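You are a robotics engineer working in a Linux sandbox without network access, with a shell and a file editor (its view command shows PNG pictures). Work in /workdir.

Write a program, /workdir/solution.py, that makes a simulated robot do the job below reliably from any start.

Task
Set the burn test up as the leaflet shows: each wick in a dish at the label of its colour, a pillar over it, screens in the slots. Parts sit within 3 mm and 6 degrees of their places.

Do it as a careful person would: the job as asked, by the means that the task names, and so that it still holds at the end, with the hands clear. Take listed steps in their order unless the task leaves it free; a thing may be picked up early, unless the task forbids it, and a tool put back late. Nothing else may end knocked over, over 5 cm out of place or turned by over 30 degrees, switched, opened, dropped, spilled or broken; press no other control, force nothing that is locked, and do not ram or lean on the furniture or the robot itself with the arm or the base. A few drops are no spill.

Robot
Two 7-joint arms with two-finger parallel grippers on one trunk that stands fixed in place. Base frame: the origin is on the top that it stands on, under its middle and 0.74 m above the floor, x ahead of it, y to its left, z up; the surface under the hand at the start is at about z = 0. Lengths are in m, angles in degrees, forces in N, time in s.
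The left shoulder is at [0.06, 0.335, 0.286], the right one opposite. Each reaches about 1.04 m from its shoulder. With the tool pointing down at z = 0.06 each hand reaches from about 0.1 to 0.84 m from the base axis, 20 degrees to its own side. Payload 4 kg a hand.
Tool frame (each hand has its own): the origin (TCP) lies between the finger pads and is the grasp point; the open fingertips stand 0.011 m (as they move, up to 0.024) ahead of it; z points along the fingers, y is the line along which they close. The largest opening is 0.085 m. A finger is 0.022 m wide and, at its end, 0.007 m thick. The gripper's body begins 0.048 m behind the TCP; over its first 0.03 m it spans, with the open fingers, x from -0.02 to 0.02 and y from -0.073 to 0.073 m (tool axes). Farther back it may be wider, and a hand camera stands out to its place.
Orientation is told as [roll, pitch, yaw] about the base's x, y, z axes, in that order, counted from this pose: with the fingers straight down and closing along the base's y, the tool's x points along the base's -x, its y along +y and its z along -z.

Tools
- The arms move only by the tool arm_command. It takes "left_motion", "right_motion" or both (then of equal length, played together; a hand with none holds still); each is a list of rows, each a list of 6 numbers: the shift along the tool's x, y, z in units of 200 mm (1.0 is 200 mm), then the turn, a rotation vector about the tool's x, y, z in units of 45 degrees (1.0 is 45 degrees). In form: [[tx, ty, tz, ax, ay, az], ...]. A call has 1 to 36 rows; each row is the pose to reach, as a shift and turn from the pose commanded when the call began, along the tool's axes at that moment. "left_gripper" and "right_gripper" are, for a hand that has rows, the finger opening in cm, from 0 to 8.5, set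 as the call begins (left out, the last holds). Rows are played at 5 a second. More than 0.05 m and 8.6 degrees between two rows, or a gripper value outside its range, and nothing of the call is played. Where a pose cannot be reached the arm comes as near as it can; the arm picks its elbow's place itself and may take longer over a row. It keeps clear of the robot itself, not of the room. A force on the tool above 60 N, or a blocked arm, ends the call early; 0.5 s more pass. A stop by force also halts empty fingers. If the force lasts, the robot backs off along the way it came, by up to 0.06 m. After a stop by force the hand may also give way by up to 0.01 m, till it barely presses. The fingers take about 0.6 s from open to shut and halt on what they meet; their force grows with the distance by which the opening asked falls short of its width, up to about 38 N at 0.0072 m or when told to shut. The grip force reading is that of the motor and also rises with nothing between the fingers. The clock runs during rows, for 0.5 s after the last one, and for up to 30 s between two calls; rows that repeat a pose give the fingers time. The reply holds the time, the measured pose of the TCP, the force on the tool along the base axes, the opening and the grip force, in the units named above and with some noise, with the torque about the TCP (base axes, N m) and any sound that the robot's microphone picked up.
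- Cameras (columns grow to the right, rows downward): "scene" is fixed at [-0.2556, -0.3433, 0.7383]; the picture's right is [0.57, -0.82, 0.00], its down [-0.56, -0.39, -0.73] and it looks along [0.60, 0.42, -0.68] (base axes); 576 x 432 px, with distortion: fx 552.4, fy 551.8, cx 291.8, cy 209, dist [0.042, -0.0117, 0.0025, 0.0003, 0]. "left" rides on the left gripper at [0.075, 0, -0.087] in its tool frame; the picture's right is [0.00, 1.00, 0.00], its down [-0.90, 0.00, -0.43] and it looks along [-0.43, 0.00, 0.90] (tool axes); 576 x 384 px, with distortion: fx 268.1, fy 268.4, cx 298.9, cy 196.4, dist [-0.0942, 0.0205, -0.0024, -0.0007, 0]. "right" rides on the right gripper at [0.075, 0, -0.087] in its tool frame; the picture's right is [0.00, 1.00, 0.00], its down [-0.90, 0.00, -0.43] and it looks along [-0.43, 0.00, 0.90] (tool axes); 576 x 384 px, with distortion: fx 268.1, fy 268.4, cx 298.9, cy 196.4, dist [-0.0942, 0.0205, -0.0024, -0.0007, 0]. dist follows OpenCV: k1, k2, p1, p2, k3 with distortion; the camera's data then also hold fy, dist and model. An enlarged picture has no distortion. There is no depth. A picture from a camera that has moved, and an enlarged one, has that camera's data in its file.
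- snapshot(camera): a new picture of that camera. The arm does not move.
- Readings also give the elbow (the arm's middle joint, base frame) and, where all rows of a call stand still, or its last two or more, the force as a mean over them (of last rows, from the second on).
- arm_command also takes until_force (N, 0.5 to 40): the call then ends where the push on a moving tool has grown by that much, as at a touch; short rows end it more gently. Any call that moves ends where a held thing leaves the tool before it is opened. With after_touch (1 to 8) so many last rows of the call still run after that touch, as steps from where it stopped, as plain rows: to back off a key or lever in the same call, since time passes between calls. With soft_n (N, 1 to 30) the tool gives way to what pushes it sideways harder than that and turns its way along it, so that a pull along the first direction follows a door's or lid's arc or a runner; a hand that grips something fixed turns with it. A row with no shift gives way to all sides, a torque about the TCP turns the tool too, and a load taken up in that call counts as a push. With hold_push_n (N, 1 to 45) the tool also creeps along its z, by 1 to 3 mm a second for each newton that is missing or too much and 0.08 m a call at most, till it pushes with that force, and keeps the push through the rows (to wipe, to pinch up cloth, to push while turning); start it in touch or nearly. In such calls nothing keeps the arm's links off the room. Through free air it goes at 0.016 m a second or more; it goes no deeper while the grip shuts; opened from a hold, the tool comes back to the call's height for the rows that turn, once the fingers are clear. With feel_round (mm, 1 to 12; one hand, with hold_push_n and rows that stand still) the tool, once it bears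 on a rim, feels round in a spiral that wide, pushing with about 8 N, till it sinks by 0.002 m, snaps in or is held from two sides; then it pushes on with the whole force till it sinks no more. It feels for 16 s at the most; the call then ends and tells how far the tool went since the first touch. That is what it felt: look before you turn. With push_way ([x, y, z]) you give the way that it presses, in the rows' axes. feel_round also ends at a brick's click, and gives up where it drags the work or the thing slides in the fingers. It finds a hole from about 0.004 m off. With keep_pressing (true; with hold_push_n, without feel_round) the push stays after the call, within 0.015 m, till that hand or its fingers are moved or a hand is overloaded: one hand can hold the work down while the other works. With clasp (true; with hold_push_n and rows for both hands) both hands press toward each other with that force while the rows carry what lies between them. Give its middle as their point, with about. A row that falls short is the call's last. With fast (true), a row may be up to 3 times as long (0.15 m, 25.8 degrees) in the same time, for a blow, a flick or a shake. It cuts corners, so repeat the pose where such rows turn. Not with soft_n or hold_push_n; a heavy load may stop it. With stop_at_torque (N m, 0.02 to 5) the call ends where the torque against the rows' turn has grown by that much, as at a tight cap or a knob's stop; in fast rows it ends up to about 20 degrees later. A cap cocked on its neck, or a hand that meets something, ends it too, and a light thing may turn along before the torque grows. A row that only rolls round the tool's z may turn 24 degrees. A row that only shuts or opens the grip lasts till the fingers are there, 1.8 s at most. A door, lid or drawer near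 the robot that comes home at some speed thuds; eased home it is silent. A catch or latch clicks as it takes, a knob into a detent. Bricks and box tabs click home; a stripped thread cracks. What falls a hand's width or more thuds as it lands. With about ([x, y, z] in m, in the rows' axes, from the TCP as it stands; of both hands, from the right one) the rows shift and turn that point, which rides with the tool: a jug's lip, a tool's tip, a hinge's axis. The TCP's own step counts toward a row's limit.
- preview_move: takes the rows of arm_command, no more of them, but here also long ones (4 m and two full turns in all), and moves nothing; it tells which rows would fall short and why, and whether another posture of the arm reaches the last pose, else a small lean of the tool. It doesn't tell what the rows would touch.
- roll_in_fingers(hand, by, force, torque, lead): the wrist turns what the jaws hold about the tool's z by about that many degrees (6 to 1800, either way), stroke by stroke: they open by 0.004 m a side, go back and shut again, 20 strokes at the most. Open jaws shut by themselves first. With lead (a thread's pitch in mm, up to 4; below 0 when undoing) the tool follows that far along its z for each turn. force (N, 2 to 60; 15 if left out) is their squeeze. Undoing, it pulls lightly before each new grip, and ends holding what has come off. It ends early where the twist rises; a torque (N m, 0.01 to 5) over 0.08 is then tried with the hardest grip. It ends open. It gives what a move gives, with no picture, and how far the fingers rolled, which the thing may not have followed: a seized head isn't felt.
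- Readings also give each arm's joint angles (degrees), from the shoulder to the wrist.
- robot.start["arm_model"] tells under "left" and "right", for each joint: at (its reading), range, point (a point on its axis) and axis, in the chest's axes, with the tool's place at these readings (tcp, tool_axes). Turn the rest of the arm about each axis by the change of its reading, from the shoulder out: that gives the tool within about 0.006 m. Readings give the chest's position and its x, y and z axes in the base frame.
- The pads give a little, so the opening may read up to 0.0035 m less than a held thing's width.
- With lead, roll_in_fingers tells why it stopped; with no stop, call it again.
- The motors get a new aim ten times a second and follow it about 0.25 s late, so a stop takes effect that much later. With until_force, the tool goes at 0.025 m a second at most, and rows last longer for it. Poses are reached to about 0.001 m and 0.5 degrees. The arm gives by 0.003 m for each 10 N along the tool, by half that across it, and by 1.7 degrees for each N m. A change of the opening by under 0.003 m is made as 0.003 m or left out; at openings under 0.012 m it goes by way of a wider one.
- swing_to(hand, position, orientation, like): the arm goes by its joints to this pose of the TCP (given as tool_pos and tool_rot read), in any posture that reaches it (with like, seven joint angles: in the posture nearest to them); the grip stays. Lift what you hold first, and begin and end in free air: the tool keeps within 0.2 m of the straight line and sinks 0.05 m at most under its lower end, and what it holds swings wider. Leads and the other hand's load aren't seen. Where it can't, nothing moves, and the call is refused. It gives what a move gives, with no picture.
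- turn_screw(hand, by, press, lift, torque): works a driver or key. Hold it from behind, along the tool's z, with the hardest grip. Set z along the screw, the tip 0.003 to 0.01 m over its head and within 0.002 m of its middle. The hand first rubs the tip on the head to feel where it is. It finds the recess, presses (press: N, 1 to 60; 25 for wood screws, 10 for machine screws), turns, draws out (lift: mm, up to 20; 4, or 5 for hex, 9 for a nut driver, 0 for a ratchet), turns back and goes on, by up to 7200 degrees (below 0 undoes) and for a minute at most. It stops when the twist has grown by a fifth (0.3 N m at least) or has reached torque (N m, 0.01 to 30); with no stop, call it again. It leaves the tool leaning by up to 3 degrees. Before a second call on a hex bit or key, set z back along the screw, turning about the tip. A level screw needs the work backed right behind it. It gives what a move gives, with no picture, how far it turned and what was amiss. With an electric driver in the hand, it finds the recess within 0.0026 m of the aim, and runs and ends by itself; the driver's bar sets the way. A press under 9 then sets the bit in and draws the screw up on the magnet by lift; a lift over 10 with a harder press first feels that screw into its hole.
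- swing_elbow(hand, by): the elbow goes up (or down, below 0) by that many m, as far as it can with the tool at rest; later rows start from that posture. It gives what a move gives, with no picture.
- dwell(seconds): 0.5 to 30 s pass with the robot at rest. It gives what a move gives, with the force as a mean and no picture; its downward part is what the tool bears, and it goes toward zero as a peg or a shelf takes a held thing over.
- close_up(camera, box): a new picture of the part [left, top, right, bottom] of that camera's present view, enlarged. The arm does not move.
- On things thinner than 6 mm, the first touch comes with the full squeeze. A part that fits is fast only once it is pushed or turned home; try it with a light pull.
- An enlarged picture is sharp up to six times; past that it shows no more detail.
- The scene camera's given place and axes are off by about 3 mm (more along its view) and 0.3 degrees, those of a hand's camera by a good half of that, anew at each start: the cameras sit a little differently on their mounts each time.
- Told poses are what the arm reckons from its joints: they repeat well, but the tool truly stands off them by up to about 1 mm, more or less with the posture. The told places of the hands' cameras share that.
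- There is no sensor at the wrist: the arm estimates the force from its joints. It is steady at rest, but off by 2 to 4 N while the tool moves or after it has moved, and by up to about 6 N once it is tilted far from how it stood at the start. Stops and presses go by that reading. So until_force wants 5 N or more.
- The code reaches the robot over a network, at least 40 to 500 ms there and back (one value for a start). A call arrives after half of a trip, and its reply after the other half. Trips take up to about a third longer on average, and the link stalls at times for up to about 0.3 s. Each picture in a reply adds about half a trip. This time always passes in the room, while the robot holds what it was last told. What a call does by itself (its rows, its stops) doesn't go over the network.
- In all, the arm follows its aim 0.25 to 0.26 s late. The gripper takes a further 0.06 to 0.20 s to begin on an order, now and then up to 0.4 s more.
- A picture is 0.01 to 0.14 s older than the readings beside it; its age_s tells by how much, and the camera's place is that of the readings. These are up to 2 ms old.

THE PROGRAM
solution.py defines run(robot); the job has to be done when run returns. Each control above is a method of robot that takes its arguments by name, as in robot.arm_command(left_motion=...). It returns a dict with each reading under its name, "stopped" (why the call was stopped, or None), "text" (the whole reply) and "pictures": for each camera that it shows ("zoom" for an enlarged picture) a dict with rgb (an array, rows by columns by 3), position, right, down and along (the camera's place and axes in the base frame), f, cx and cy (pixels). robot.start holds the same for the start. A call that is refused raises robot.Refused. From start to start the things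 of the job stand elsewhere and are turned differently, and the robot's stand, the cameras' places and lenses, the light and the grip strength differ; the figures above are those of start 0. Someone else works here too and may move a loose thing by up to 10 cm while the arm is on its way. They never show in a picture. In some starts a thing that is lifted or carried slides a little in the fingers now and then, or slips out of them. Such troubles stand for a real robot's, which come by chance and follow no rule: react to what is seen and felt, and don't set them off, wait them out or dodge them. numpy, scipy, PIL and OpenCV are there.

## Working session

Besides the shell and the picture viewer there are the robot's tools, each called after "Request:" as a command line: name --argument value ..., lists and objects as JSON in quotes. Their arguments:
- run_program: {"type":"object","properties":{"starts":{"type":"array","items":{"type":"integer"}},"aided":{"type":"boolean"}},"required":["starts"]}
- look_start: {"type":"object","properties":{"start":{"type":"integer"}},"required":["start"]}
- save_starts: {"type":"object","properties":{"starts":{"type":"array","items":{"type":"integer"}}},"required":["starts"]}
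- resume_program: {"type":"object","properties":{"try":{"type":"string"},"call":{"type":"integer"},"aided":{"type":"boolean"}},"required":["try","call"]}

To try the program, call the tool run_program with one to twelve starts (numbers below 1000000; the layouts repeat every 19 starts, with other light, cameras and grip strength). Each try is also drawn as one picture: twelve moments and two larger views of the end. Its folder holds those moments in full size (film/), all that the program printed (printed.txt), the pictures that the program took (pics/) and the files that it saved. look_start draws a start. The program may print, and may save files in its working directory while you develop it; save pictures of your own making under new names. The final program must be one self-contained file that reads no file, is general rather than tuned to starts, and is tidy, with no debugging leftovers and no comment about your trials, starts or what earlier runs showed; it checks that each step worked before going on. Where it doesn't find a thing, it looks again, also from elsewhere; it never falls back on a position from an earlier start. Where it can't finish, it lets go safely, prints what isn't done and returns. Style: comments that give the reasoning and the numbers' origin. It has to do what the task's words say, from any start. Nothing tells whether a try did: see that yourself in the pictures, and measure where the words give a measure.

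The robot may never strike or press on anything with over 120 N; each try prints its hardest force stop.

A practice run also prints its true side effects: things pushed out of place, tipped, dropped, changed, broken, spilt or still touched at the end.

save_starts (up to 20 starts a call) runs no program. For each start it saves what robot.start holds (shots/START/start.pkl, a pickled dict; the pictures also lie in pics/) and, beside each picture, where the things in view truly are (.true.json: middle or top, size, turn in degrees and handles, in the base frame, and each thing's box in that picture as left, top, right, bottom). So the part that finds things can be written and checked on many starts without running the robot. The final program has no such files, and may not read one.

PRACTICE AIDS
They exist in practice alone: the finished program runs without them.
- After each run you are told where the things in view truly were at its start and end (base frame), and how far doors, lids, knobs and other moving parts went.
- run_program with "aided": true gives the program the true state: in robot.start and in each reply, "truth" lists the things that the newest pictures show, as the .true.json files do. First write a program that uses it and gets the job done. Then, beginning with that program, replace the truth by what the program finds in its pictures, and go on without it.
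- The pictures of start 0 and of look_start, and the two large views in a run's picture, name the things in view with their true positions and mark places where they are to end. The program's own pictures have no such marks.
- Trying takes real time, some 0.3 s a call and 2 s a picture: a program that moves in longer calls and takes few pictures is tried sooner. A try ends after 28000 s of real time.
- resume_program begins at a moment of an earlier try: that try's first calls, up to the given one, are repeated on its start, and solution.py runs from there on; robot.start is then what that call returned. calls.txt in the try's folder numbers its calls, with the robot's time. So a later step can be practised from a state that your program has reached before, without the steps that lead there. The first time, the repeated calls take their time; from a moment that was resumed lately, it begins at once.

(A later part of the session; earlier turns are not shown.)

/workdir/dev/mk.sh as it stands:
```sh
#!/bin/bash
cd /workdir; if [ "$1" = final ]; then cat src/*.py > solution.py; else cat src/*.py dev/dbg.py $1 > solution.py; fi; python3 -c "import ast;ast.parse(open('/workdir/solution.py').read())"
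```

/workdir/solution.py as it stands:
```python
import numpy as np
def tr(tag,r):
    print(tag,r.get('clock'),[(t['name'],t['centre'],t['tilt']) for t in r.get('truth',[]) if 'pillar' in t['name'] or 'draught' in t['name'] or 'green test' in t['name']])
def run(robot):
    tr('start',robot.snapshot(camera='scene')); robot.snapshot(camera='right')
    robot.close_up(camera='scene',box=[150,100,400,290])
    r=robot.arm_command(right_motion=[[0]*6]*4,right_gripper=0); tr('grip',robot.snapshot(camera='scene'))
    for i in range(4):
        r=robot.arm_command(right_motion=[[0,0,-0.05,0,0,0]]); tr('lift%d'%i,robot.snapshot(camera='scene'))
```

```bash
cd /workdir; cat dev/dbg.py dev/tplan.py dev/rep.py dev/tv.py; ls /tmp/state*.pkl | wc -l
```

```text
# ======================= development logging (not part of the solution) =======================
import pickle, time, traceback, builtins
np.set_printoptions(suppress=True, linewidth=200, precision=1)
_LOG=[]; _SHOTS=[]; _ST={'clock':0,'truth':None,'job':None,'tag':''}
def _log(*a): _LOG.append('%6.1f '%_ST['clock']+' '.join(str(x) for x in a))
def _flush():
    open('log.txt','w').write('\n'.join(_LOG)+'\n'); pickle.dump(_SHOTS,open('looks.pkl','wb'))
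def _mm(v): return (np.asarray(v)*1000).round(1)
class _Robot:
    def __init__(s,r): s.r=r; s.start=r.start; s.Refused=r.Refused; s.n=0
    def __getattr__(s,k):
        f=getattr(s.r,k)
        def g(**kw):
            s.n+=1
            try: rep=f(**kw)
            except s.r.Refused as e: _log('REFUSED',k,e); raise
            _ST['clock']=rep.get('clock',_ST['clock']); _ST['rep']=rep
            if 'truth' in rep and rep.get('pictures'): _ST['truth']=rep['truth']
            if k=='close_up': _ST['pic']=rep['pictures']['zoom']
            if rep.get('stopped') and 'as much as was asked' not in rep['stopped']: _log('  STOPPED',rep['stopped'][:200])
            t=rep.get('text','')
            for w in ('thud','sound','click','crack'):
                if w in t and k!='close_up': i=t.index(w); _log('  TEXT',t[max(0,i-60):i+80].replace('\n',' ')); break
            return rep
        return g
def _true(part):
    key={'dish':'drip dish','wick':part.colour+' test wick','pillar':'pillar','screen':'draught'}[part.kind]
    c=[t for t in _ST['truth'] or [] if key in t['name']]
    if not c: return ''
    t=min(c,key=lambda t:gap_between(np.array(t['centre']),part.middle))
    return 'err %s tilt %.1f/%s'%(_mm(part.middle-t['centre']),tilt_of(part.pose),t['tilt'])+(' yaw %.1f/%s'%(np.degrees(np.arctan2(part.pose[1,0],part.pose[0,0])),t['yaw']) if part.kind=='screen' else '')
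def _wrap(cls,name,after=None,before=None):
    f=getattr(cls,name)
    def g(self,*a,**k):
        if before: before(self,*a,**k)
        r=f(self,*a,**k)
        if after: after(r,self,*a,**k)
        return r
    setattr(cls,name,g)
def _fol(r,arm,goals,**k):
    goals=list(goals)
    rep=_ST['rep']; e=_mm(arm.tool[:3,3]-goals[-1][:3,3])
    if _ST['tag']!='sweep': _log('   mv#%d'%arm.robot.n,arm.hand[0],_mm(arm.tool[:3,3]),'e',e,'%.1fdeg'%turn_between(arm.tool,goals[-1]),'F',np.array(rep[arm.hand+'_contact_force']),'gap %.1f'%(arm.gap*1000),'q',arm.joints.round().astype(int),'TOUCH' if r and 'asked' in r else r or '')
_wrap(Arm,'follow',_fol)
_wrap(Arm,'swing',lambda r,arm,pose,like:_log('   swing#%d'%arm.robot.n,arm.hand[0],_mm(pose[:3,3]),'dq %.0f'%np.abs(arm.joints-like).max()))
def _look(v,arm,*a):
    p=dict(_ST['pic']); p['png']=cv2.imencode('.jpg',p.pop('rgb'),[cv2.IMWRITE_JPEG_QUALITY,96])[1]; v.id=len(_SHOTS)
    _SHOTS.append(dict(pic=p,hand=arm.hand,tool=v.tool,gap=arm.gap,mount=arm.mount.copy(),truth=_ST['truth'],tag=_ST['tag'],fits=[]))
_wrap(Arm,'look',_look)
_refit=refit
def refit(part,views,spread,*a,**k):
    r=_refit(part,views,spread,*a,**k)
    if _ST['tag'] not in('sweep','find') and not _ST.get('quiet'):
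        _log('  fit v%d'%views[0].id,part.name,'%.2f'%r[1],'moved',_mm(r[0].middle-part.middle),'%.1fdeg'%turn_between(r[0].pose,part.pose),_true(r[0]))
        for v in views: _SHOTS[v.id]['fits'].append((part.kind,part.colour,part.pose.copy(),r[0].pose.copy(),spread,a))
    return r
_in_fingers=in_fingers
def in_fingers(part,view):
    _ST['quiet']=1; r=_in_fingers(part,view); _ST['quiet']=0
    _log('  fit v%d'%view.id,part.name,'%.2f'%r[1],'moved',_mm(r[0].middle-part.middle),'%.1fdeg'%turn_between(r[0].pose,part.pose),_true(r[0]),'HELD')
    _SHOTS[view.id]['fits'].append((part.kind,part.colour,part.pose.copy(),r[0].pose.copy(),None,None)); return r
_find_parts=find_parts
def find_parts(*a):
    _ST['tag']='find'; r=_find_parts(*a); _ST['tag']=''; return r
_fit=fit
def fit(outline,pose,views,*a,**k):
    r=_fit(outline,pose,views,*a,**k)
    if _ST['job'] and outline is _ST['job'].outline:
        _log('  slab v%d %.2f n%d'%(views[0].id,score_of(r[1]),len(r[1].points)),_mm(r[0][:3,3]-pose[:3,3]),'%.2fdeg'%turn_between(r[0],pose))
        for v in views: _SHOTS[v.id]['slab']=r[0]
    elif _ST['tag']=='check':
        g=_ST['seats'].pop(0); p=Part(g.kind,r[0],g.colour); q=Part(g.kind,pose,g.colour)
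        _log('  fit v%d'%views[0].id,p.name,'%.2f'%score_of(r[1]),'moved',_mm(p.middle-q.middle),'%.1fdeg'%turn_between(p.pose,pose),_true(p),'CHECK n%d'%len(views))
        for v in views: _SHOTS[v.id]['fits'].append((p.kind,p.colour,pose.copy(),r[0].copy(),a[0],a[1:]))
    return r
def _tag(t): return lambda *a,**k:_ST.update(tag=t)
_wrap(Job,'sweep',_tag(''),_tag('sweep'))
def _surv(r,job):
    _ST['job']=job; _log('SURVEY',[(p.name,_mm(p.middle).round().tolist(),round(tilt_of(p.pose))) for p in job.loose]); _flush()
    pickle.dump(dict(slabs=job.slabs,mounts={a.hand:a.mount for a in job.arms},loose=[(p.kind,p.pose,p.colour) for p in job.loose]),open('state%d.pkl'%job.surveys,'wb'))
_wrap(Job,'survey',_surv)
def _tr(job,plan,seat): _ST['tag']=plan.part.name; _log('PLAN',plan.part.name,plan.arm.hand,'lean',plan.lean,'tilt %.0f cost %.1f'%(tilt_of(plan.source),plan.cost),_mm(plan.part.middle),'->',_mm(plan.goal.middle),'' if seat else 'STATION'); _flush()
_wrap(Job,'transfer',None,_tr)
_wrap(Job,'lower',lambda r,*a,**k:_log('  lower -> %.1f'%(r*1000)))
_wrap(Job,'inspect',lambda *a:_ST.update(tag=''),lambda job,seats,*a:(_log('INSPECT',[s.name for s in seats]),_ST.update(tag='check',seats=[job.on_slab(s) for s in seats])))
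def print(*a): _log('PRINT',*a); builtins.print('%.0f'%_ST['clock'],*[str(x)[:150] for x in a])
_run=run
def run(robot):
    try: _run(_Robot(robot))
    except BaseException: _log(traceback.format_exc()); raise
    finally: _flush()
exec(open('dev/tv.py').read())
class FR: pass
def setup(s):
    r=FR(); r.start=pickle.load(open(f'shots/{s}/start.pkl','rb')); A={h:Arm(r,h) for h in HANDS}
    for h,p in (('left',(0.33,0.52,0.36)),('right',(0.36,-0.30,0.36))):
        a=A[h]; a.tool=pose_of(p,about('z',180)@TOOL_DOWN); a.joints=a.posture(a.tool); a.aim=a.tool
    d=survey(s); V,M=mkviews(d); st=pickle.load(open(f'/tmp/state{s}.pkl','rb')); S=st['slab']; parts=[Part(*p) for p in st['parts']]
    R=Room([v for v in V if v.tag=='wide'],S); R.furnish(S,parts); parts=[R.rested(p) for p in parts]
    return A,R,S,parts
def seats(S,kind):
    if kind=='screen': return [Part(kind,S@pose_of((x,SLOT_Y,SEATED[kind]),about('z',90))) for x in SLOT_X]
    return [Part(kind,S@pose_of((x,RECESS_Y,SEATED[kind])),c if kind=='wick' else '') for x,c in zip(RECESS_X,LAB)]
if __name__=='__main__':
  for s in eval(sys.argv[1]):
    A,R,S,parts=setup(s); placed=[]; o=[]; t=time.time()
    def spaces(part): return [Space(R,A[h],A[g],[p for p in parts+placed if p is not part]) for h,g in (HANDS,HANDS[::-1])]
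    for kind in HALF:
        free=seats(S,kind)
        while free:
            mine=[p for p in parts if p.kind==kind]
            pl=next_plan(spaces,mine,free)
            if pl and pl.goal not in free: parts.remove(pl.part); parts.append(pl.goal); o.append('STAGE %s %d c%.1f %s'%(pl.arm.hand,pl.lean,pl.cost,np.r_[pl.goal.middle,pl.goal.pose[:3,2]].round(2))); continue
            if pl is None: o.append('NONE %s %s'%(kind,[(p.middle.round(2).tolist(),round(tilt_of(p.pose))) for p in parts if p.kind==kind])); placed+=free; parts[:]=[p for p in parts if p.kind!=kind]; break
            parts.remove(pl.part); free.remove(pl.goal); placed.append(pl.goal)
            h=place(pl.carry[0]@inverse(pl.grasp),HULLS[kind])[:,2].min()
            if lies(pl.source): o.append(str(pl.arm.posture(pl.source@pl.grasp).round())+str(pl.arm.posture(pl.target@pl.grasp).round()))
            if lies(pl.source) or pl.cost>2: o.append('%s%s%s %d c%.1f h%d'%(kind[0],'L' if lies(pl.source) else '',pl.arm.hand[0].upper().replace('L','<').replace('R','>'),pl.lean,pl.cost,round(h*1000)))
    print(s,' | '.join(o),'%.0fs'%(time.time()-t),flush=True)
import sys,re,glob
for d in sorted(glob.glob('/workdir/runs/%s_*'%sys.argv[1])):
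    print('==',d.split('/')[-1])
    for l in open(d+'/log.txt'):
        m=re.search(r'fit v\d+ (.*?) ([01]\.\d\d) moved \[(.*?)\] ([\d.]+)deg',l); lo=re.search(r'lower -> (\S+)',l)
        big=m and (float(m[2])<0.55 or max(abs(float(x)) for x in m[3].split())>2.2 or float(m[4])>3)
        if big or (lo and float(lo[1])>1.5) or re.search('PRINT|STOPPED|REFUSED|TEXT|STATION|Error',l): print(l.rstrip()[:170])
# offline helpers on top of src
import glob,time,sys
exec(open('/workdir/dev/meas.py').read())
for f in sorted(glob.glob('/workdir/src/[a-g]_*.py')): exec(compile(open(f).read(),f,'exec'))
def toolpose(v): return pose_of(v['pos'],Rotation.from_euler('xyz',v['rot'],degrees=True).as_matrix()@TOOL_DOWN)
def mkviews(d,mounts=None):
    mounts=mounts or {h:np.eye(4) for h in HANDS}; out=[]
    for v in d['views']:
        w=View(v['pic'],v['hand'],toolpose(v),v['gap'],mounts[v['hand']]); w.tag=v['tag']; w.rgb=v['pic']['rgb']; w.truth=v.get('truth'); w.gap=v['gap']; out.append(w)
    return out,mounts
def trueslab(T):
    t=[t for t in T if 'slab' in t['name']][0]; return pose_of([*t['centre'][:2],0],about('z',t['yaw']))
def yaw(P): return np.degrees(np.arctan2(P[1,0],P[0,0]))
def draw(view,outline,pose,im=None,k=1,hidden_by=()):
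    im=cv2.resize(view.rgb,None,fx=k,fy=k,interpolation=cv2.INTER_CUBIC) if im is None else im
    e=find_edges(outline,pose,view,0,hidden_by)
    if len(e.points):
        for p,s in zip(view.project(e.points)[0],e.support()): cv2.circle(im,tuple(np.rint(((p+0.5)*k-0.5)*8).astype(int)),8,(0,255,255) if s>0.5 else (255,0,255),-1,cv2.LINE_AA,3)
    return im
LAB=('red','green','blue')
def calib(s):
    d=survey(s); V,M=mkviews(d); S=trueslab(d['truth']); P={}
    for h in HANDS: P[h]=calibrate([v for v in V if v.hand==h and v.tag in('cal','wide')],slab_outline(LAB),S)
    return d,V,M,P
KIND={'drip dish':'dish','wick':'wick','pillar':'pillar','draught':'screen'}
def trueparts(T):
    out=[]
    for t in T:
        for k,kind in KIND.items():
            if k in t['name']:
                R=about('z',t['yaw']) if kind=='screen' else np.eye(3)
                p=Part(kind,pose_of(np.array(t['centre'])-UP*HEIGHT[kind]/2,R),t['name'].split()[0] if kind=='wick' else ''); p.t=t; out.append(p)
    return out
def crop(view,outline,pose,size=400,pad=1.25,hidden_by=()):
    s=outline(place(inverse(pose),view.camera[:3,3])); uv=view.project(place(pose,s[:,:3]))[0]
    c=(uv.min(0)+uv.max(0))/2; r=max((uv.max(0)-uv.min(0)).max()/2*pad,20); k=size/2/r
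    A=np.array([[k,0,size/2-k*c[0]],[0,k,size/2-k*c[1]]]); im=cv2.warpAffine(view.rgb,A,(size,size),flags=cv2.INTER_CUBIC)
    e=find_edges(outline,pose,view,0,hidden_by)
    if len(e.points):
        for p,s in zip(view.project(e.points)[0],e.support()): cv2.circle(im,tuple(np.rint((A[:,:2]@p+A[:,2])*8).astype(int)),9,(0,255,255) if s>0.5 else (255,0,255),-1,cv2.LINE_AA,3)
    return im
def looks(run):
    L=pickle.load(open(f'/workdir/runs/{run}/looks.pkl','rb')); out=[]
    for i,s in enumerate(L):
        p=s['pic']; p['rgb']=cv2.imdecode(p.pop('png'),1); v=View(p,s['hand'],s['tool'],s['gap'],s['mount']); v.rgb=p['rgb']; v.s=s; v.id=i; v.gap=s['gap']; out.append(v)
    return out
def show(v,k=1,which=3):
    im=cv2.resize(v.rgb,None,fx=k,fy=k,interpolation=cv2.INTER_CUBIC)
    for f in v.s['fits']: draw(v,outline_of(Part(f[0],f[which],f[1])),f[which],im,k)
    if 'slab' in v.s: draw(v,slab_outline(LAB),v.s['slab'],im,k)
    return lab(im,'%d'%v.id)
19
```

```bash
cd /workdir; dev/mk.sh; (python3 dev/tplan.py "range(0,19,2)" > /tmp/tp0.txt 2>&1 &); (python3 dev/tplan.py "range(1,19,2)" > /tmp/tp1.txt 2>&1 &); sleep 420; cat /tmp/tp0.txt /tmp/tp1.txt | sed 's/\[[^]]*\]//g' | cut -c1-260
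```

```text
0 STAGE left 110 c0.8  |  | wL< 60 c3.2 h60 |  | pL< -60 c4.5 h105 7s
2 STAGE right -120 c1.1  |  | wL< 50 c3.5 h60 10s
4 d< 40 c2.3 h45 |  | wL< 60 c3.5 h130 6s
6 STAGE left -100 c1.9  |  | wL< 60 c3.4 h60 14s
8  5s
10  | wL< 60 c3.5 h80 | STAGE left -150 c4.5  |  | wL< 40 c4.3 h60 9s
12 STAGE right -130 c1.7  |  | wL< 50 c3.9 h60 9s
14  | pL< 60 c7.3 h105 4s
16  | pL< 60 c4.6 h105 3s
18 STAGE left 110 c1.1  |  | wL> 60 c3.3 h60 |  | pL> 60 c5.0 h105 11s
1 STAGE left 90 c1.2  |  | wL< 60 c4.8 h130 |  | pL< 40 c4.3 h105 19s
3 STAGE left -90 c0.2  |  | wL> 60 c3.1 h60 9s
5  5s
7  3s
9  3s
11  3s
13  | wL< 60 c4.6 h60 | STAGE left 120 c1.3  | STAGE right 130 c1.7  |  | wL< 50 c6.5 h130 36s
15  | wL< 60 c3.7 h80 |  | pL< 60 c4.7 h105 6s
17 STAGE left 110 c1.4  |  | pL> 50 c4.0 h105 17s
```

Request:
run_program --starts '[30,31,32,33,34,35,36,39,41,42]' --aided true

```text
start 30: the program ran to its end; ended at 890 s after 461 calls; force stops 0; side effects: none; picture: runs/017_start30/film.png
truly, at the start (base frame, m): burn test slab middle [0.345, 0.233, 0.012], turned -7.0 degrees; drip dish middle [0.257, 0.39, 0.019], turned -110.0 degrees; red test wick middle [0.239, 0.524, 0.043], turned 63.0 degrees; test pillar middle [0.136, -0.016, 0.026], turned 146.0 degrees; drip dish middle [0.331, 0.397, 0.019], turned 92.0 degrees; green test wick middle [0.285, 0.506, 0.043], turned 122.0 degrees; test pillar middle [0.232, -0.129, 0.035], turned 156.0 degrees; drip dish middle [0.424, 0.391, 0.019], turned -103.0 degrees; blue test wick middle [0.45, 0.529, 0.043], turned -21.0 degrees; test pillar middle [0.31, -0.074, 0.035], turned -88.0 degrees; draught screen middle [0.375, -0.072, 0.057], turned -88.0 degrees; draught screen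 middle [0.44, -0.07, 0.057], turned -88.0 degrees; burn test leaflet middle [0.617, 0.2, 0.133], turned -94.0 degrees; screen board middle [0.342, -0.073, 0.014], turned -88.0 degrees; dish board middle [0.337, 0.453, 0.005], turned -91.0 degrees; green t-shirt middle [0.344, -0.293, 0.036], its own corners (two of the hem, then the upper outer ends) [[0.264, -0.29, 0.003], [0.339, -0.271, 0.002], [0.362, -0.393, 0.001], [0.284, -0.222, 0.003]], the middle of its top edge [0.437, -0.347, 0.002], 18% lying open
truly, at the end (base frame, m): burn test slab middle [0.345, 0.233, 0.012], turned -7.0 degrees; drip dish middle [0.246, 0.254, 0.025], turned -117.0 degrees; test pillar middle [0.346, 0.241, 0.048], turned 169.0 degrees; drip dish middle [0.345, 0.241, 0.025], turned 55.0 degrees; green test wick middle [0.346, 0.241, 0.053], turned 45.0 degrees; test pillar middle [0.445, 0.229, 0.048], turned -151.0 degrees; drip dish middle [0.445, 0.229, 0.025], turned -140.0 degrees; blue test wick middle [0.445, 0.229, 0.053], turned -75.0 degrees; test pillar middle [0.246, 0.254, 0.048], turned -80.0 degrees; draught screen middle [0.394, 0.231, 0.057], turned -97.0 degrees; draught screen middle [0.295, 0.244, 0.057], turned -97.0 degrees; green t-shirt middle [0.344, -0.293, 0.036], its own corners (two of the hem, then the upper outer ends) [[0.264, -0.29, 0.003], [0.339, -0.271, 0.002], [0.362, -0.393, 0.001], [0.284, -0.222, 0.003]], the middle of its top edge [0.437, -0.347, 0.002], 18% lying open; burn test leaflet middle [0.617, 0.2, 0.133], turned -94.0 degrees; dish board middle [0.337, 0.453, 0.005], turned -91.0 degrees; screen board middle [0.34, -0.073, 0.014], turned -88.0 degrees
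477 Trouble: the pillar is not where it was
812 A pillar is not at its place.
812 Trouble: a pillar is not in sight
890 The burn test is set up.

start 31: the program ran to its end; ended at 702 s after 353 calls; force stops 0; side effects: none; picture: runs/017_start31/film.png
truly, at the start (base frame, m): burn test slab middle [0.313, 0.108, 0.012], turned 92.0 degrees; drip dish middle [0.214, 0.344, 0.019], turned -172.0 degrees; red test wick middle [0.262, 0.485, 0.005], turned 1.0 degrees; test pillar middle [0.089, -0.098, 0.026], turned -116.0 degrees; drip dish middle [0.338, 0.322, 0.019], turned -86.0 degrees; green test wick middle [0.333, 0.407, 0.043], turned -86.0 degrees; test pillar middle [0.26, -0.19, 0.035], turned -90.0 degrees; drip dish middle [0.416, 0.355, 0.019], turned 85.0 degrees; blue test wick middle [0.399, 0.445, 0.043], turned 89.0 degrees; test pillar middle [0.318, -0.145, 0.035], turned -90.0 degrees; draught screen middle [0.384, -0.145, 0.057], turned -90.0 degrees; draught screen middle [0.449, -0.145, 0.057], turned -90.0 degrees; burn test leaflet middle [0.615, 0.183, 0.133], turned -87.0 degrees; green t-shirt middle [0.344, -0.393, 0.036], its own corners (two of the hem, then the upper outer ends) [[0.264, -0.39, 0.003], [0.339, -0.371, 0.002], [0.362, -0.493, 0.001], [0.284, -0.322, 0.003]], the middle of its top edge [0.437, -0.447, 0.002], 18% lying open; screen board middle [0.35, -0.145, 0.014], turned -90.0 degrees; dish board middle [0.336, 0.362, 0.005], turned -86.0 degrees
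truly, at the end (base frame, m): burn test slab middle [0.313, 0.108, 0.012], turned 92.0 degrees; drip dish middle [0.306, 0.108, 0.025], turned -98.0 degrees; test pillar middle [0.31, 0.007, 0.048], turned -84.0 degrees; drip dish middle [0.302, 0.208, 0.025], turned -84.0 degrees; green test wick middle [0.306, 0.107, 0.053], turned -159.0 degrees; test pillar middle [0.303, 0.206, 0.048], turned 17.0 degrees; drip dish middle [0.309, 0.008, 0.025], turned 27.0 degrees; blue test wick middle [0.303, 0.207, 0.053], turned 43.0 degrees; test pillar middle [0.306, 0.107, 0.048], turned -103.0 degrees; draught screen middle [0.307, 0.157, 0.057], turned -178.0 degrees; draught screen middle [0.311, 0.056, 0.056], turned -178.0 degrees; green t-shirt middle [0.344, -0.393, 0.036], its own corners (two of the hem, then the upper outer ends) [[0.264, -0.39, 0.003], [0.339, -0.371, 0.002], [0.362, -0.493, 0.001], [0.284, -0.322, 0.003]], the middle of its top edge [0.437, -0.447, 0.002], 18% lying open; screen board middle [0.348, -0.145, 0.014], turned -90.0 degrees; burn test leaflet middle [0.615, 0.183, 0.133], turned -87.0 degrees; dish board middle [0.336, 0.362, 0.005], turned -86.0 degrees
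702 The burn test is set up.

start 32: the program ran to its end; ended at 1522 s after 827 calls; force stops 0; side effects: none; picture: runs/017_start32/film.png
truly, at the start (base frame, m): burn test slab middle [0.314, 0.212, 0.012], turned 174.0 degrees; drip dish middle [0.265, 0.425, 0.019], turned -90.0 degrees; red test wick middle [0.186, 0.501, 0.005], turned 82.0 degrees; test pillar middle [0.147, -0.045, 0.026], turned 60.0 degrees; drip dish middle [0.35, 0.425, 0.019], turned -90.0 degrees; green test wick middle [0.338, 0.591, 0.005], turned -5.0 degrees; test pillar middle [0.26, -0.09, 0.035], turned -90.0 degrees; drip dish middle [0.484, 0.44, 0.016], turned 152.0 degrees; blue test wick middle [0.47, 0.535, 0.043], turned -16.0 degrees; test pillar middle [0.318, -0.045, 0.035], turned -90.0 degrees; draught screen middle [0.384, -0.045, 0.057], turned -90.0 degrees; draught screen middle [0.449, -0.045, 0.057], turned -90.0 degrees; screen board middle [0.35, -0.045, 0.014], turned -90.0 degrees; green t-shirt middle [0.344, -0.293, 0.036], its own corners (two of the hem, then the upper outer ends) [[0.264, -0.29, 0.003], [0.339, -0.271, 0.002], [0.362, -0.393, 0.001], [0.284, -0.222, 0.003]], the middle of its top edge [0.437, -0.347, 0.002], 18% lying open; burn test leaflet middle [0.628, 0.156, 0.133], turned -91.0 degrees; dish board middle [0.35, 0.465, 0.005], turned -90.0 degrees
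truly, at the end (base frame, m): burn test slab middle [0.314, 0.212, 0.012], turned 174.0 degrees; drip dish middle [0.214, 0.214, 0.025], turned -36.0 degrees; test pillar middle [0.415, 0.193, 0.048], turned 99.0 degrees; drip dish middle [0.314, 0.203, 0.025], turned -127.0 degrees; green test wick middle [0.314, 0.203, 0.053], turned 33.0 degrees; test pillar middle [0.215, 0.214, 0.048], turned -64.0 degrees; drip dish middle [0.413, 0.193, 0.025], turned 113.0 degrees; blue test wick middle [0.214, 0.214, 0.053], turned -176.0 degrees; test pillar middle [0.314, 0.204, 0.048], turned -52.0 degrees; draught screen middle [0.366, 0.202, 0.056], turned -96.0 degrees; draught screen middle [0.266, 0.212, 0.056], turned -96.0 degrees; green t-shirt middle [0.344, -0.293, 0.034], its own corners (two of the hem, then the upper outer ends) [[0.264, -0.29, 0.003], [0.339, -0.271, 0.002], [0.362, -0.393, 0.001], [0.284, -0.222, 0.003]], the middle of its top edge [0.437, -0.347, 0.002], 17% lying open; burn test leaflet middle [0.628, 0.156, 0.133], turned -91.0 degrees; screen board middle [0.35, -0.045, 0.014], turned -90.0 degrees; dish board middle [0.35, 0.465, 0.005], turned -90.0 degrees
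377 Trouble: the left arm was stopped: stopped in row 7 (left hand): the held thing left the tool; the commanded pose is now the measured one
620 Trouble: the left arm was stopped: stopped in row 17 (left hand): the held thing left the tool; the commanded pose is now the measured one
1195 A pillar is not at its place.
1195 Trouble: a pillar is not in sight
1250 A pillar is not at its place.
1327 A pillar is not at its place.
1327 Trouble: a pillar is not in sight
1383 A pillar is not at its place.
1459 A pillar is not at its place.
1459 Trouble: a pillar is not in sight
1515 A pillar is not at its place.
1522 Not done: pillar

start 33: the program ran to its end; ended at 1699 s after 1011 calls; force stops 0; side effects: none; picture: runs/017_start33/film.png
truly, at the start (base frame, m): burn test slab middle [0.316, 0.161, 0.012], turned -20.0 degrees; drip dish middle [0.254, 0.393, 0.019], turned -131.0 degrees; red test wick middle [0.281, 0.484, 0.043], turned 91.0 degrees; test pillar middle [0.186, -0.088, 0.026], turned 15.0 degrees; drip dish middle [0.337, 0.375, 0.019], turned -91.0 degrees; green test wick middle [0.372, 0.436, 0.043], turned -163.0 degrees; test pillar middle [0.183, -0.146, 0.019], turned -91.0 degrees; drip dish middle [0.473, 0.367, 0.016], turned -63.0 degrees; blue test wick middle [0.43, 0.476, 0.043], turned 98.0 degrees; test pillar middle [0.318, -0.095, 0.035], turned -90.0 degrees; draught screen middle [0.384, -0.095, 0.057], turned -90.0 degrees; draught screen middle [0.449, -0.095, 0.057], turned -90.0 degrees; green t-shirt middle [0.344, -0.343, 0.036], its own corners (two of the hem, then the upper outer ends) [[0.264, -0.34, 0.003], [0.34, -0.321, 0.002], [0.362, -0.443, 0.001], [0.285, -0.272, 0.003]], the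 middle of its top edge [0.438, -0.396, 0.002], 18% lying open; burn test leaflet middle [0.625, 0.17, 0.133], turned -89.0 degrees; screen board middle [0.35, -0.095, 0.014], turned -90.0 degrees; dish board middle [0.338, 0.415, 0.005], turned -91.0 degrees
truly, at the end (base frame, m): burn test slab middle [0.316, 0.161, 0.012], turned -20.0 degrees; drip dish middle [0.225, 0.203, 0.025], turned -130.0 degrees; red test wick middle [0.224, 0.203, 0.053], turned 16.0 degrees; test pillar middle [0.412, 0.135, 0.048], turned 51.0 degrees; drip dish middle [0.318, 0.169, 0.025], turned -141.0 degrees; green test wick middle [0.318, 0.169, 0.053], turned 148.0 degrees; test pillar middle [0.224, 0.203, 0.048], turned -2.0 degrees; drip dish middle [0.413, 0.135, 0.025], turned -67.0 degrees; blue test wick middle [0.412, 0.135, 0.053], turned 47.0 degrees; test pillar middle [0.318, 0.169, 0.048], turned -94.0 degrees; draught screen middle [0.367, 0.147, 0.056], turned -110.0 degrees; draught screen middle [0.273, 0.181, 0.056], turned -110.0 degrees; green t-shirt middle [0.344, -0.343, 0.036], its own corners (two of the hem, then the upper outer ends) [[0.264, -0.34, 0.003], [0.34, -0.321, 0.002], [0.362, -0.443, 0.001], [0.285, -0.272, 0.003]], the middle of its top edge [0.438, -0.396, 0.002], 18% lying open; burn test leaflet middle [0.625, 0.17, 0.133], turned -89.0 degrees; dish board middle [0.338, 0.415, 0.005], turned -91.0 degrees; screen board middle [0.347, -0.095, 0.014], turned -90.0 degrees
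589 Trouble: the right arm was stopped: stopped in row 5 (right hand): the held thing left the tool; the commanded pose is now the measured one
787 A pillar is not at its place.
787 Trouble: a pillar is not in sight
852 A pillar is not at its place.
937 A pillar is not at its place.
937 Trouble: a pillar is not in sight
999 A pillar is not at its place.
1086 A pillar is not at its place.
1086 Trouble: a pillar is not in sight
1153 A pillar is not at its place.
1242 A pillar is not at its place.
1242 Trouble: a pillar is not in sight
1310 A pillar is not at its place.
1396 A pillar is not at its place.
1396 Trouble: a pillar is not in sight
1460 A pillar is not at its place.
1545 A pillar is not at its place.
1545 Trouble: a pillar is not in sight
1609 A pillar is not at its place.
1694 A pillar is not at its place.
1699 Not done: pillar

start 34: the program ran to its end; ended at 864 s after 415 calls; force stops 0; side effects: none; picture: runs/017_start34/film.png
truly, at the start (base frame, m): burn test slab middle [0.252, 0.214, 0.012], turned -68.0 degrees; drip dish middle [0.269, 0.435, 0.019], turned -93.0 degrees; red test wick middle [0.28, 0.497, 0.043], turned 53.0 degrees; test pillar middle [0.185, -0.055, 0.019], turned -94.0 degrees; drip dish middle [0.354, 0.431, 0.019], turned -93.0 degrees; green test wick middle [0.402, 0.6, 0.005], turned 178.0 degrees; test pillar middle [0.256, -0.126, 0.035], turned -93.0 degrees; drip dish middle [0.467, 0.45, 0.019], turned 5.0 degrees; blue test wick middle [0.464, 0.514, 0.043], turned -72.0 degrees; test pillar middle [0.316, -0.084, 0.035], turned -93.0 degrees; draught screen middle [0.381, -0.087, 0.057], turned -93.0 degrees; draught screen middle [0.446, -0.09, 0.057], turned -93.0 degrees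; burn test leaflet middle [0.613, 0.19, 0.133], turned -91.0 degrees; screen board middle [0.348, -0.085, 0.014], turned -93.0 degrees; green t-shirt middle [0.344, -0.293, 0.036], its own corners (two of the hem, then the upper outer ends) [[0.264, -0.29, 0.003], [0.339, -0.271, 0.002], [0.362, -0.393, 0.001], [0.285, -0.222, 0.003]], the middle of its top edge [0.438, -0.346, 0.002], 18% lying open; dish board middle [0.356, 0.471, 0.005], turned -93.0 degrees
truly, at the end (base frame, m): burn test slab middle [0.252, 0.214, 0.012], turned -68.0 degrees; drip dish middle [0.222, 0.31, 0.025], turned -39.0 degrees; test pillar middle [0.222, 0.31, 0.048], turned -49.0 degrees; drip dish middle [0.26, 0.217, 0.025], turned -130.0 degrees; green test wick middle [0.26, 0.217, 0.053], turned -77.0 degrees; test pillar middle [0.26, 0.218, 0.048], turned -70.0 degrees; drip dish middle [0.298, 0.124, 0.025], turned -92.0 degrees; blue test wick middle [0.298, 0.124, 0.053], turned -154.0 degrees; test pillar middle [0.299, 0.124, 0.048], turned -130.0 degrees; draught screen middle [0.275, 0.168, 0.057], turned -158.0 degrees; draught screen middle [0.238, 0.261, 0.057], turned -158.0 degrees; green t-shirt middle [0.344, -0.293, 0.036], its own corners (two of the hem, then the upper outer ends) [[0.264, -0.29, 0.003], [0.339, -0.271, 0.002], [0.362, -0.393, 0.001], [0.285, -0.222, 0.003]], the middle of its top edge [0.438, -0.346, 0.002], 18% lying open; screen board middle [0.347, -0.086, 0.014], turned -93.0 degrees; dish board middle [0.356, 0.471, 0.005], turned -93.0 degrees; burn test leaflet middle [0.613, 0.19, 0.133], turned -91.0 degrees
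524 Trouble: the pillar is not where it was
864 The burn test is set up.

start 35: the program ran to its end; ended at 1436 s after 942 calls; force stops 0; side effects: none; picture: runs/017_start35/film.png
truly, at the start (base frame, m): burn test slab middle [0.337, 0.202, 0.012], turned 170.0 degrees; drip dish middle [0.247, 0.323, 0.016], turned -87.0 degrees; red test wick middle [0.276, 0.43, 0.043], turned -54.0 degrees; test pillar middle [0.15, -0.062, 0.026], turned 108.0 degrees; drip dish middle [0.349, 0.354, 0.019], turned -52.0 degrees; green test wick middle [0.344, 0.486, 0.043], turned -177.0 degrees; test pillar middle [0.178, -0.167, 0.019], turned -95.0 degrees; drip dish middle [0.444, 0.397, 0.019], turned 171.0 degrees; blue test wick middle [0.468, 0.454, 0.043], turned -36.0 degrees; test pillar middle [0.316, -0.114, 0.035], turned -92.0 degrees; draught screen middle [0.382, -0.117, 0.057], turned -92.0 degrees; draught screen middle [0.447, -0.119, 0.057], turned -92.0 degrees; burn test leaflet middle [0.603, 0.195, 0.133], turned -89.0 degrees; screen board middle [0.348, -0.115, 0.014], turned -92.0 degrees; green t-shirt middle [0.344, -0.343, 0.036], its own corners (two of the hem, then the upper outer ends) [[0.264, -0.34, 0.003], [0.34, -0.321, 0.002], [0.362, -0.443, 0.001], [0.285, -0.272, 0.003]], the middle of its top edge [0.438, -0.396, 0.002], 18% lying open; dish board middle [0.35, 0.415, 0.005], turned -90.0 degrees
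truly, at the end (base frame, m): burn test slab middle [0.337, 0.202, 0.012], turned 170.0 degrees; drip dish middle [0.237, 0.212, 0.025], turned -92.0 degrees; red test wick middle [0.434, 0.178, 0.053], turned -108.0 degrees; test pillar middle [0.434, 0.178, 0.048], turned 158.0 degrees; drip dish middle [0.336, 0.195, 0.025], turned -48.0 degrees; green test wick middle [0.335, 0.195, 0.053], turned 126.0 degrees; test pillar middle [0.238, 0.213, 0.048], turned 166.0 degrees; drip dish middle [0.434, 0.178, 0.025], turned 131.0 degrees; blue test wick middle [0.238, 0.212, 0.053], turned -107.0 degrees; test pillar middle [0.335, 0.195, 0.048], turned -80.0 degrees; draught screen middle [0.388, 0.19, 0.056], turned -100.0 degrees; draught screen middle [0.289, 0.206, 0.056], turned -100.0 degrees; green t-shirt middle [0.344, -0.343, 0.036], its own corners (two of the hem, then the upper outer ends) [[0.264, -0.34, 0.003], [0.34, -0.321, 0.002], [0.362, -0.443, 0.001], [0.285, -0.272, 0.003]], the middle of its top edge [0.438, -0.396, 0.002], 18% lying open; burn test leaflet middle [0.603, 0.195, 0.133], turned -89.0 degrees; dish board middle [0.35, 0.415, 0.005], turned -90.0 degrees; screen board middle [0.348, -0.115, 0.014], turned -92.0 degrees
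329 Trouble: the left arm was stopped: stopped in row 5 (left hand): the held thing left the tool; the commanded pose is now the measured one
419 Trouble: the left arm was stopped: stopped in row 5 (left hand): the held thing left the tool; the commanded pose is now the measured one
667 Trouble: the left arm was stopped: stopped in row 5 (left hand): the held thing left the tool; the commanded pose is now the measured one
900 A pillar is not at its place.
900 Trouble: a pillar is not in sight
956 A pillar is not at its place.
1037 A pillar is not at its place.
1037 Trouble: a pillar is not in sight
1092 A pillar is not at its place.
1170 A pillar is not at its place.
1170 Trouble: a pillar is not in sight
1226 A pillar is not at its place.
1303 A pillar is not at its place.
1303 Trouble: a pillar is not in sight
1358 A pillar is not at its place.
1434 A pillar is not at its place.
1434 Trouble: a pillar is not in sight
1436 Not done: pillar

start 36: the program ran to its end; ended at 1351 s after 781 calls; force stops 0; side effects: none; picture: runs/017_start36/film.png
truly, at the start (base frame, m): burn test slab middle [0.259, 0.163, 0.012], turned 168.0 degrees; drip dish middle [0.207, 0.434, 0.019], turned 174.0 degrees; red test wick middle [0.258, 0.488, 0.043], turned -81.0 degrees; test pillar middle [0.128, 0.001, 0.019], turned 85.0 degrees; drip dish middle [0.302, 0.405, 0.019], turned -97.0 degrees; green test wick middle [0.323, 0.456, 0.043], turned -118.0 degrees; test pillar middle [0.236, -0.097, 0.035], turned -121.0 degrees; drip dish middle [0.381, 0.377, 0.019], turned 28.0 degrees; blue test wick middle [0.406, 0.44, 0.043], turned -133.0 degrees; test pillar middle [0.265, -0.027, 0.035], turned -89.0 degrees; draught screen middle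 [0.331, -0.026, 0.057], turned -89.0 degrees; draught screen middle [0.396, -0.024, 0.057], turned -89.0 degrees; screen board middle [0.297, -0.027, 0.014], turned -89.0 degrees; green t-shirt middle [0.294, -0.293, 0.036], its own corners (two of the hem, then the upper outer ends) [[0.214, -0.29, 0.003], [0.289, -0.271, 0.002], [0.312, -0.393, 0.001], [0.234, -0.222, 0.003]], the middle of its top edge [0.387, -0.347, 0.002], 18% lying open; burn test leaflet middle [0.579, 0.184, 0.133], turned -90.0 degrees; dish board middle [0.307, 0.445, 0.005], turned -97.0 degrees
truly, at the end (base frame, m): burn test slab middle [0.259, 0.163, 0.012], turned 168.0 degrees; drip dish middle [0.16, 0.176, 0.025], turned -137.0 degrees; red test wick middle [0.357, 0.135, 0.053], turned -143.0 degrees; test pillar middle [0.159, 0.176, 0.048], turned 117.0 degrees; drip dish middle [0.258, 0.155, 0.025], turned -49.0 degrees; green test wick middle [0.258, 0.156, 0.053], turned 158.0 degrees; test pillar middle [0.357, 0.135, 0.048], turned -87.0 degrees; drip dish middle [0.356, 0.134, 0.025], turned -30.0 degrees; blue test wick middle [0.159, 0.176, 0.053], turned 147.0 degrees; test pillar middle [0.258, 0.156, 0.048], turned -56.0 degrees; draught screen middle [0.309, 0.148, 0.056], turned -102.0 degrees; draught screen middle [0.211, 0.169, 0.056], turned -102.0 degrees; green t-shirt middle [0.294, -0.293, 0.036], its own corners (two of the hem, then the upper outer ends) [[0.214, -0.29, 0.003], [0.289, -0.271, 0.002], [0.312, -0.393, 0.001], [0.234, -0.222, 0.003]], the middle of its top edge [0.387, -0.347, 0.002], 18% lying open; screen board middle [0.297, -0.027, 0.014], turned -89.0 degrees; burn test leaflet middle [0.579, 0.184, 0.133], turned -90.0 degrees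; dish board middle [0.307, 0.445, 0.005], turned -97.0 degrees
716 A pillar is not at its place.
716 Trouble: a pillar is not in sight
774 A pillar is not at its place.
855 A pillar is not at its place.
855 Trouble: a pillar is not in sight
913 A dish is not at its place.
913 A blue wick is not at its place.
913 Trouble: there is no free way to move a dish
998 A pillar is not at its place.
998 Trouble: a dish is not in sight
1082 A pillar is not at its place.
1082 Trouble: a dish is not in sight
1168 A pillar is not at its place.
1168 Trouble: a dish is not in sight
1251 A pillar is not at its place.
1251 Trouble: a dish is not in sight
1334 A pillar is not at its place.
1334 Trouble: a dish is not in sight
1351 Not done: dish, blue wick, pillar

start 39: the program ran to its end; ended at 1128 s after 540 calls; force stops 0; side effects: none; picture: runs/017_start39/film.png
truly, at the start (base frame, m): burn test slab middle [0.327, 0.214, 0.012], turned -4.0 degrees; drip dish middle [0.213, 0.436, 0.018], turned -26.0 degrees; test pillar middle [0.106, -0.014, 0.026], turned 132.0 degrees; drip dish middle [0.352, 0.46, 0.019], turned -166.0 degrees; green test wick middle [0.289, 0.511, 0.043], turned -72.0 degrees; test pillar middle [0.182, -0.108, 0.019], turned -92.0 degrees; drip dish middle [0.42, 0.408, 0.019], turned -99.0 degrees; blue test wick middle [0.507, 0.455, 0.005], turned -71.0 degrees; test pillar middle [0.317, -0.045, 0.035], turned -91.0 degrees; draught screen middle [0.382, -0.046, 0.057], turned -91.0 degrees; draught screen middle [0.447, -0.047, 0.057], turned -91.0 degrees; dish board middle [0.342, 0.461, 0.005], turned -99.0 degrees; screen board middle [0.349, -0.046, 0.014], turned -91.0 degrees; burn test leaflet middle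 [0.617, 0.109, 0.133], turned -91.0 degrees; green t-shirt middle [0.344, -0.293, 0.036], its own corners (two of the hem, then the upper outer ends) [[0.264, -0.29, 0.003], [0.339, -0.271, 0.002], [0.362, -0.393, 0.001], [0.285, -0.222, 0.003]], the middle of its top edge [0.438, -0.346, 0.002], 18% lying open
truly, at the end (base frame, m): burn test slab middle [0.327, 0.214, 0.012], turned -4.0 degrees; drip dish middle [0.228, 0.228, 0.025], turned -18.0 degrees; test pillar middle [0.328, 0.221, 0.048], turned 128.0 degrees; drip dish middle [0.328, 0.221, 0.025], turned 145.0 degrees; green test wick middle [0.328, 0.221, 0.053], turned -136.0 degrees; test pillar middle [0.228, 0.227, 0.048], turned 166.0 degrees; drip dish middle [0.428, 0.215, 0.025], turned -134.0 degrees; blue test wick middle [0.429, 0.214, 0.053], turned 91.0 degrees; test pillar middle [0.429, 0.214, 0.048], turned -79.0 degrees; draught screen middle [0.379, 0.214, 0.056], turned -94.0 degrees; draught screen middle [0.278, 0.22, 0.057], turned -94.0 degrees; green t-shirt middle [0.344, -0.293, 0.036], its own corners (two of the hem, then the upper outer ends) [[0.264, -0.29, 0.003], [0.339, -0.271, 0.002], [0.362, -0.393, 0.001], [0.285, -0.222, 0.003]], the middle of its top edge [0.438, -0.346, 0.002], 18% lying open; burn test leaflet middle [0.617, 0.109, 0.133], turned -91.0 degrees; dish board middle [0.342, 0.461, 0.005], turned -99.0 degrees; screen board middle [0.347, -0.046, 0.014], turned -91.0 degrees
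124 Trouble: the left arm was stopped: stopped in row 11 (left hand): the force on the tool changed by as much as was asked; the commanded pose now lies o
485 Trouble: there is no free way to move a wick
595 Trouble: there is no free way to move a wick
1128 The burn test is set up.

start 41: the program ran to its end; ended at 1549 s after 969 calls; force stops 0; side effects: none; picture: runs/017_start41/film.png
truly, at the start (base frame, m): burn test slab middle [0.331, 0.073, 0.012], turned -20.0 degrees; drip dish middle [0.22, 0.278, 0.016], turned -114.0 degrees; red test wick middle [0.218, 0.427, 0.034], turned -144.0 degrees; test pillar middle [0.251, -0.095, 0.035], turned -94.0 degrees; drip dish middle [0.363, 0.34, 0.019], turned 72.0 degrees; green test wick middle [0.308, 0.406, 0.043], turned 41.0 degrees; test pillar middle [0.273, -0.216, 0.035], turned -171.0 degrees; drip dish middle [0.482, 0.337, 0.016], turned -120.0 degrees; blue test wick middle [0.515, 0.409, 0.005], turned 118.0 degrees; test pillar middle [0.305, -0.144, 0.035], turned -94.0 degrees; draught screen middle [0.371, -0.149, 0.057], turned -94.0 degrees; draught screen middle [0.436, -0.153, 0.057], turned -94.0 degrees; green t-shirt middle [0.344, -0.393, 0.036], its own corners (two of the hem, then the upper outer ends) [[0.264, -0.39, 0.003], [0.34, -0.371, 0.002], [0.362, -0.493, 0.001], [0.285, -0.322, 0.003]], the middle of its top edge [0.438, -0.446, 0.002], 18% lying open; screen board middle [0.337, -0.146, 0.014], turned -94.0 degrees; burn test leaflet middle [0.629, 0.003, 0.133], turned -90.0 degrees
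truly, at the end (base frame, m): burn test slab middle [0.331, 0.073, 0.012], turned -20.0 degrees; drip dish middle [0.334, 0.081, 0.025], turned -115.0 degrees; red test wick middle [0.239, 0.116, 0.053], turned 135.0 degrees; test pillar middle [0.427, 0.047, 0.048], turned -69.0 degrees; drip dish middle [0.239, 0.115, 0.025], turned 127.0 degrees; green test wick middle [0.333, 0.081, 0.053], turned -11.0 degrees; test pillar middle [0.24, 0.116, 0.048], turned -109.0 degrees; drip dish middle [0.428, 0.047, 0.025], turned 146.0 degrees; blue test wick middle [0.427, 0.047, 0.053], turned -79.0 degrees; test pillar middle [0.334, 0.081, 0.048], turned -99.0 degrees; draught screen middle [0.377, 0.061, 0.056], turned -110.0 degrees; draught screen middle [0.283, 0.095, 0.056], turned -110.0 degrees; green t-shirt middle [0.344, -0.393, 0.036], its own corners (two of the hem, then the upper outer ends) [[0.264, -0.39, 0.003], [0.34, -0.371, 0.002], [0.362, -0.493, 0.001], [0.285, -0.322, 0.003]], the middle of its top edge [0.438, -0.446, 0.002], 18% lying open; burn test leaflet middle [0.629, 0.003, 0.133], turned -90.0 degrees; screen board middle [0.336, -0.146, 0.014], turned -94.0 degrees; dish board middle [0.351, 0.369, 0.005], turned -91.0 degrees
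275 Trouble: the left arm was stopped: stopped in row 26 (left hand): the held thing left the tool; the commanded pose is now the measured one
655 Trouble: the right arm was stopped: stopped in row 5 (right hand): the held thing left the tool; the commanded pose is now the measured one
835 A pillar is not at its place.
835 Trouble: a pillar is not in sight
888 A pillar is not at its place.
974 A pillar is not at its place.
974 Trouble: a pillar is not in sight
1032 A pillar is not at its place.
1117 A pillar is not at its place.
1117 Trouble: a pillar is not in sight
1178 A pillar is not at its place.
1265 A pillar is not at its place.
1265 Trouble: a pillar is not in sight
1319 A pillar is not at its place.
1405 A pillar is not at its place.
1405 Trouble: a pillar is not in sight
1461 A pillar is not at its place.
1546 A pillar is not at its place.
1546 Trouble: a pillar is not in sight
1549 Not done: pillar

start 42: the program ran to its end; ended at 1337 s after 797 calls; force stops 0; side effects: none; picture: runs/017_start42/film.png
truly, at the start (base frame, m): burn test slab middle [0.247, 0.166, 0.012], turned -161.0 degrees; drip dish middle [0.125, 0.419, 0.017], turned -170.0 degrees; test pillar middle [0.071, -0.081, 0.026], turned 30.0 degrees; drip dish middle [0.213, 0.368, 0.019], turned 121.0 degrees; green test wick middle [0.196, 0.491, 0.043], turned -176.0 degrees; test pillar middle [0.16, -0.14, 0.035], turned -90.0 degrees; drip dish middle [0.359, 0.32, 0.017], turned -136.0 degrees; blue test wick middle [0.364, 0.541, 0.005], turned 28.0 degrees; test pillar middle [0.218, -0.095, 0.035], turned -90.0 degrees; draught screen middle [0.284, -0.095, 0.057], turned -90.0 degrees; draught screen middle [0.349, -0.095, 0.057], turned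 -90.0 degrees; burn test leaflet middle [0.522, 0.169, 0.133], turned -89.0 degrees; dish board middle [0.254, 0.412, 0.005], turned -91.0 degrees; screen board middle [0.25, -0.095, 0.014], turned -90.0 degrees; green t-shirt middle [0.244, -0.343, 0.036], its own corners (two of the hem, then the upper outer ends) [[0.164, -0.34, 0.003], [0.239, -0.321, 0.002], [0.262, -0.443, 0.001], [0.184, -0.272, 0.003]], the middle of its top edge [0.337, -0.397, 0.002], 18% lying open
truly, at the end (base frame, m): burn test slab middle [0.247, 0.166, 0.012], turned -161.0 degrees; drip dish middle [0.25, 0.159, 0.025], turned 46.0 degrees; test pillar middle [0.251, 0.16, 0.048], turned 79.0 degrees; drip dish middle [0.345, 0.191, 0.025], turned 155.0 degrees; green test wick middle [0.251, 0.16, 0.053], turned 99.0 degrees; test pillar middle [0.346, 0.192, 0.048], turned -41.0 degrees; drip dish middle [0.156, 0.128, 0.03], turned -157.0 degrees; blue test wick middle [0.129, 0.1, 0.039], turned -41.0 degrees; test pillar middle [0.15, 0.132, 0.06], turned -62.0 degrees; draught screen middle [0.297, 0.179, 0.057], turned -71.0 degrees; draught screen middle [0.204, 0.148, 0.056], turned -71.0 degrees; burn test leaflet middle [0.522, 0.169, 0.133], turned -89.0 degrees; green t-shirt middle [0.244, -0.343, 0.036], its own corners (two of the hem, then the upper outer ends) [[0.164, -0.34, 0.003], [0.239, -0.321, 0.002], [0.262, -0.443, 0.001], [0.184, -0.272, 0.003]], the middle of its top edge [0.337, -0.397, 0.002], 18% lying open; dish board middle [0.254, 0.412, 0.005], turned -91.0 degrees; screen board middle [0.25, -0.095, 0.014], turned -90.0 degrees
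151 Trouble: the dish is not where it was
808 A pillar is not at its place.
808 Trouble: a pillar is not in sight
893 Trouble: the right arm was stopped: stopped in row 1 (right hand): the held thing left the tool; the commanded pose is now the measured one
950 A pillar is not at its place.
1058 Trouble: the pillar does not go in
1113 A dish is not at its place.
1113 A blue wick is not at its place.
1113 Trouble: a dish is not in sight
1196 Trouble: a dish is not in sight
1265 Trouble: a dish is not in sight
1334 Trouble: a dish is not in sight
1337 Not done: dish, blue wick, pillar
```

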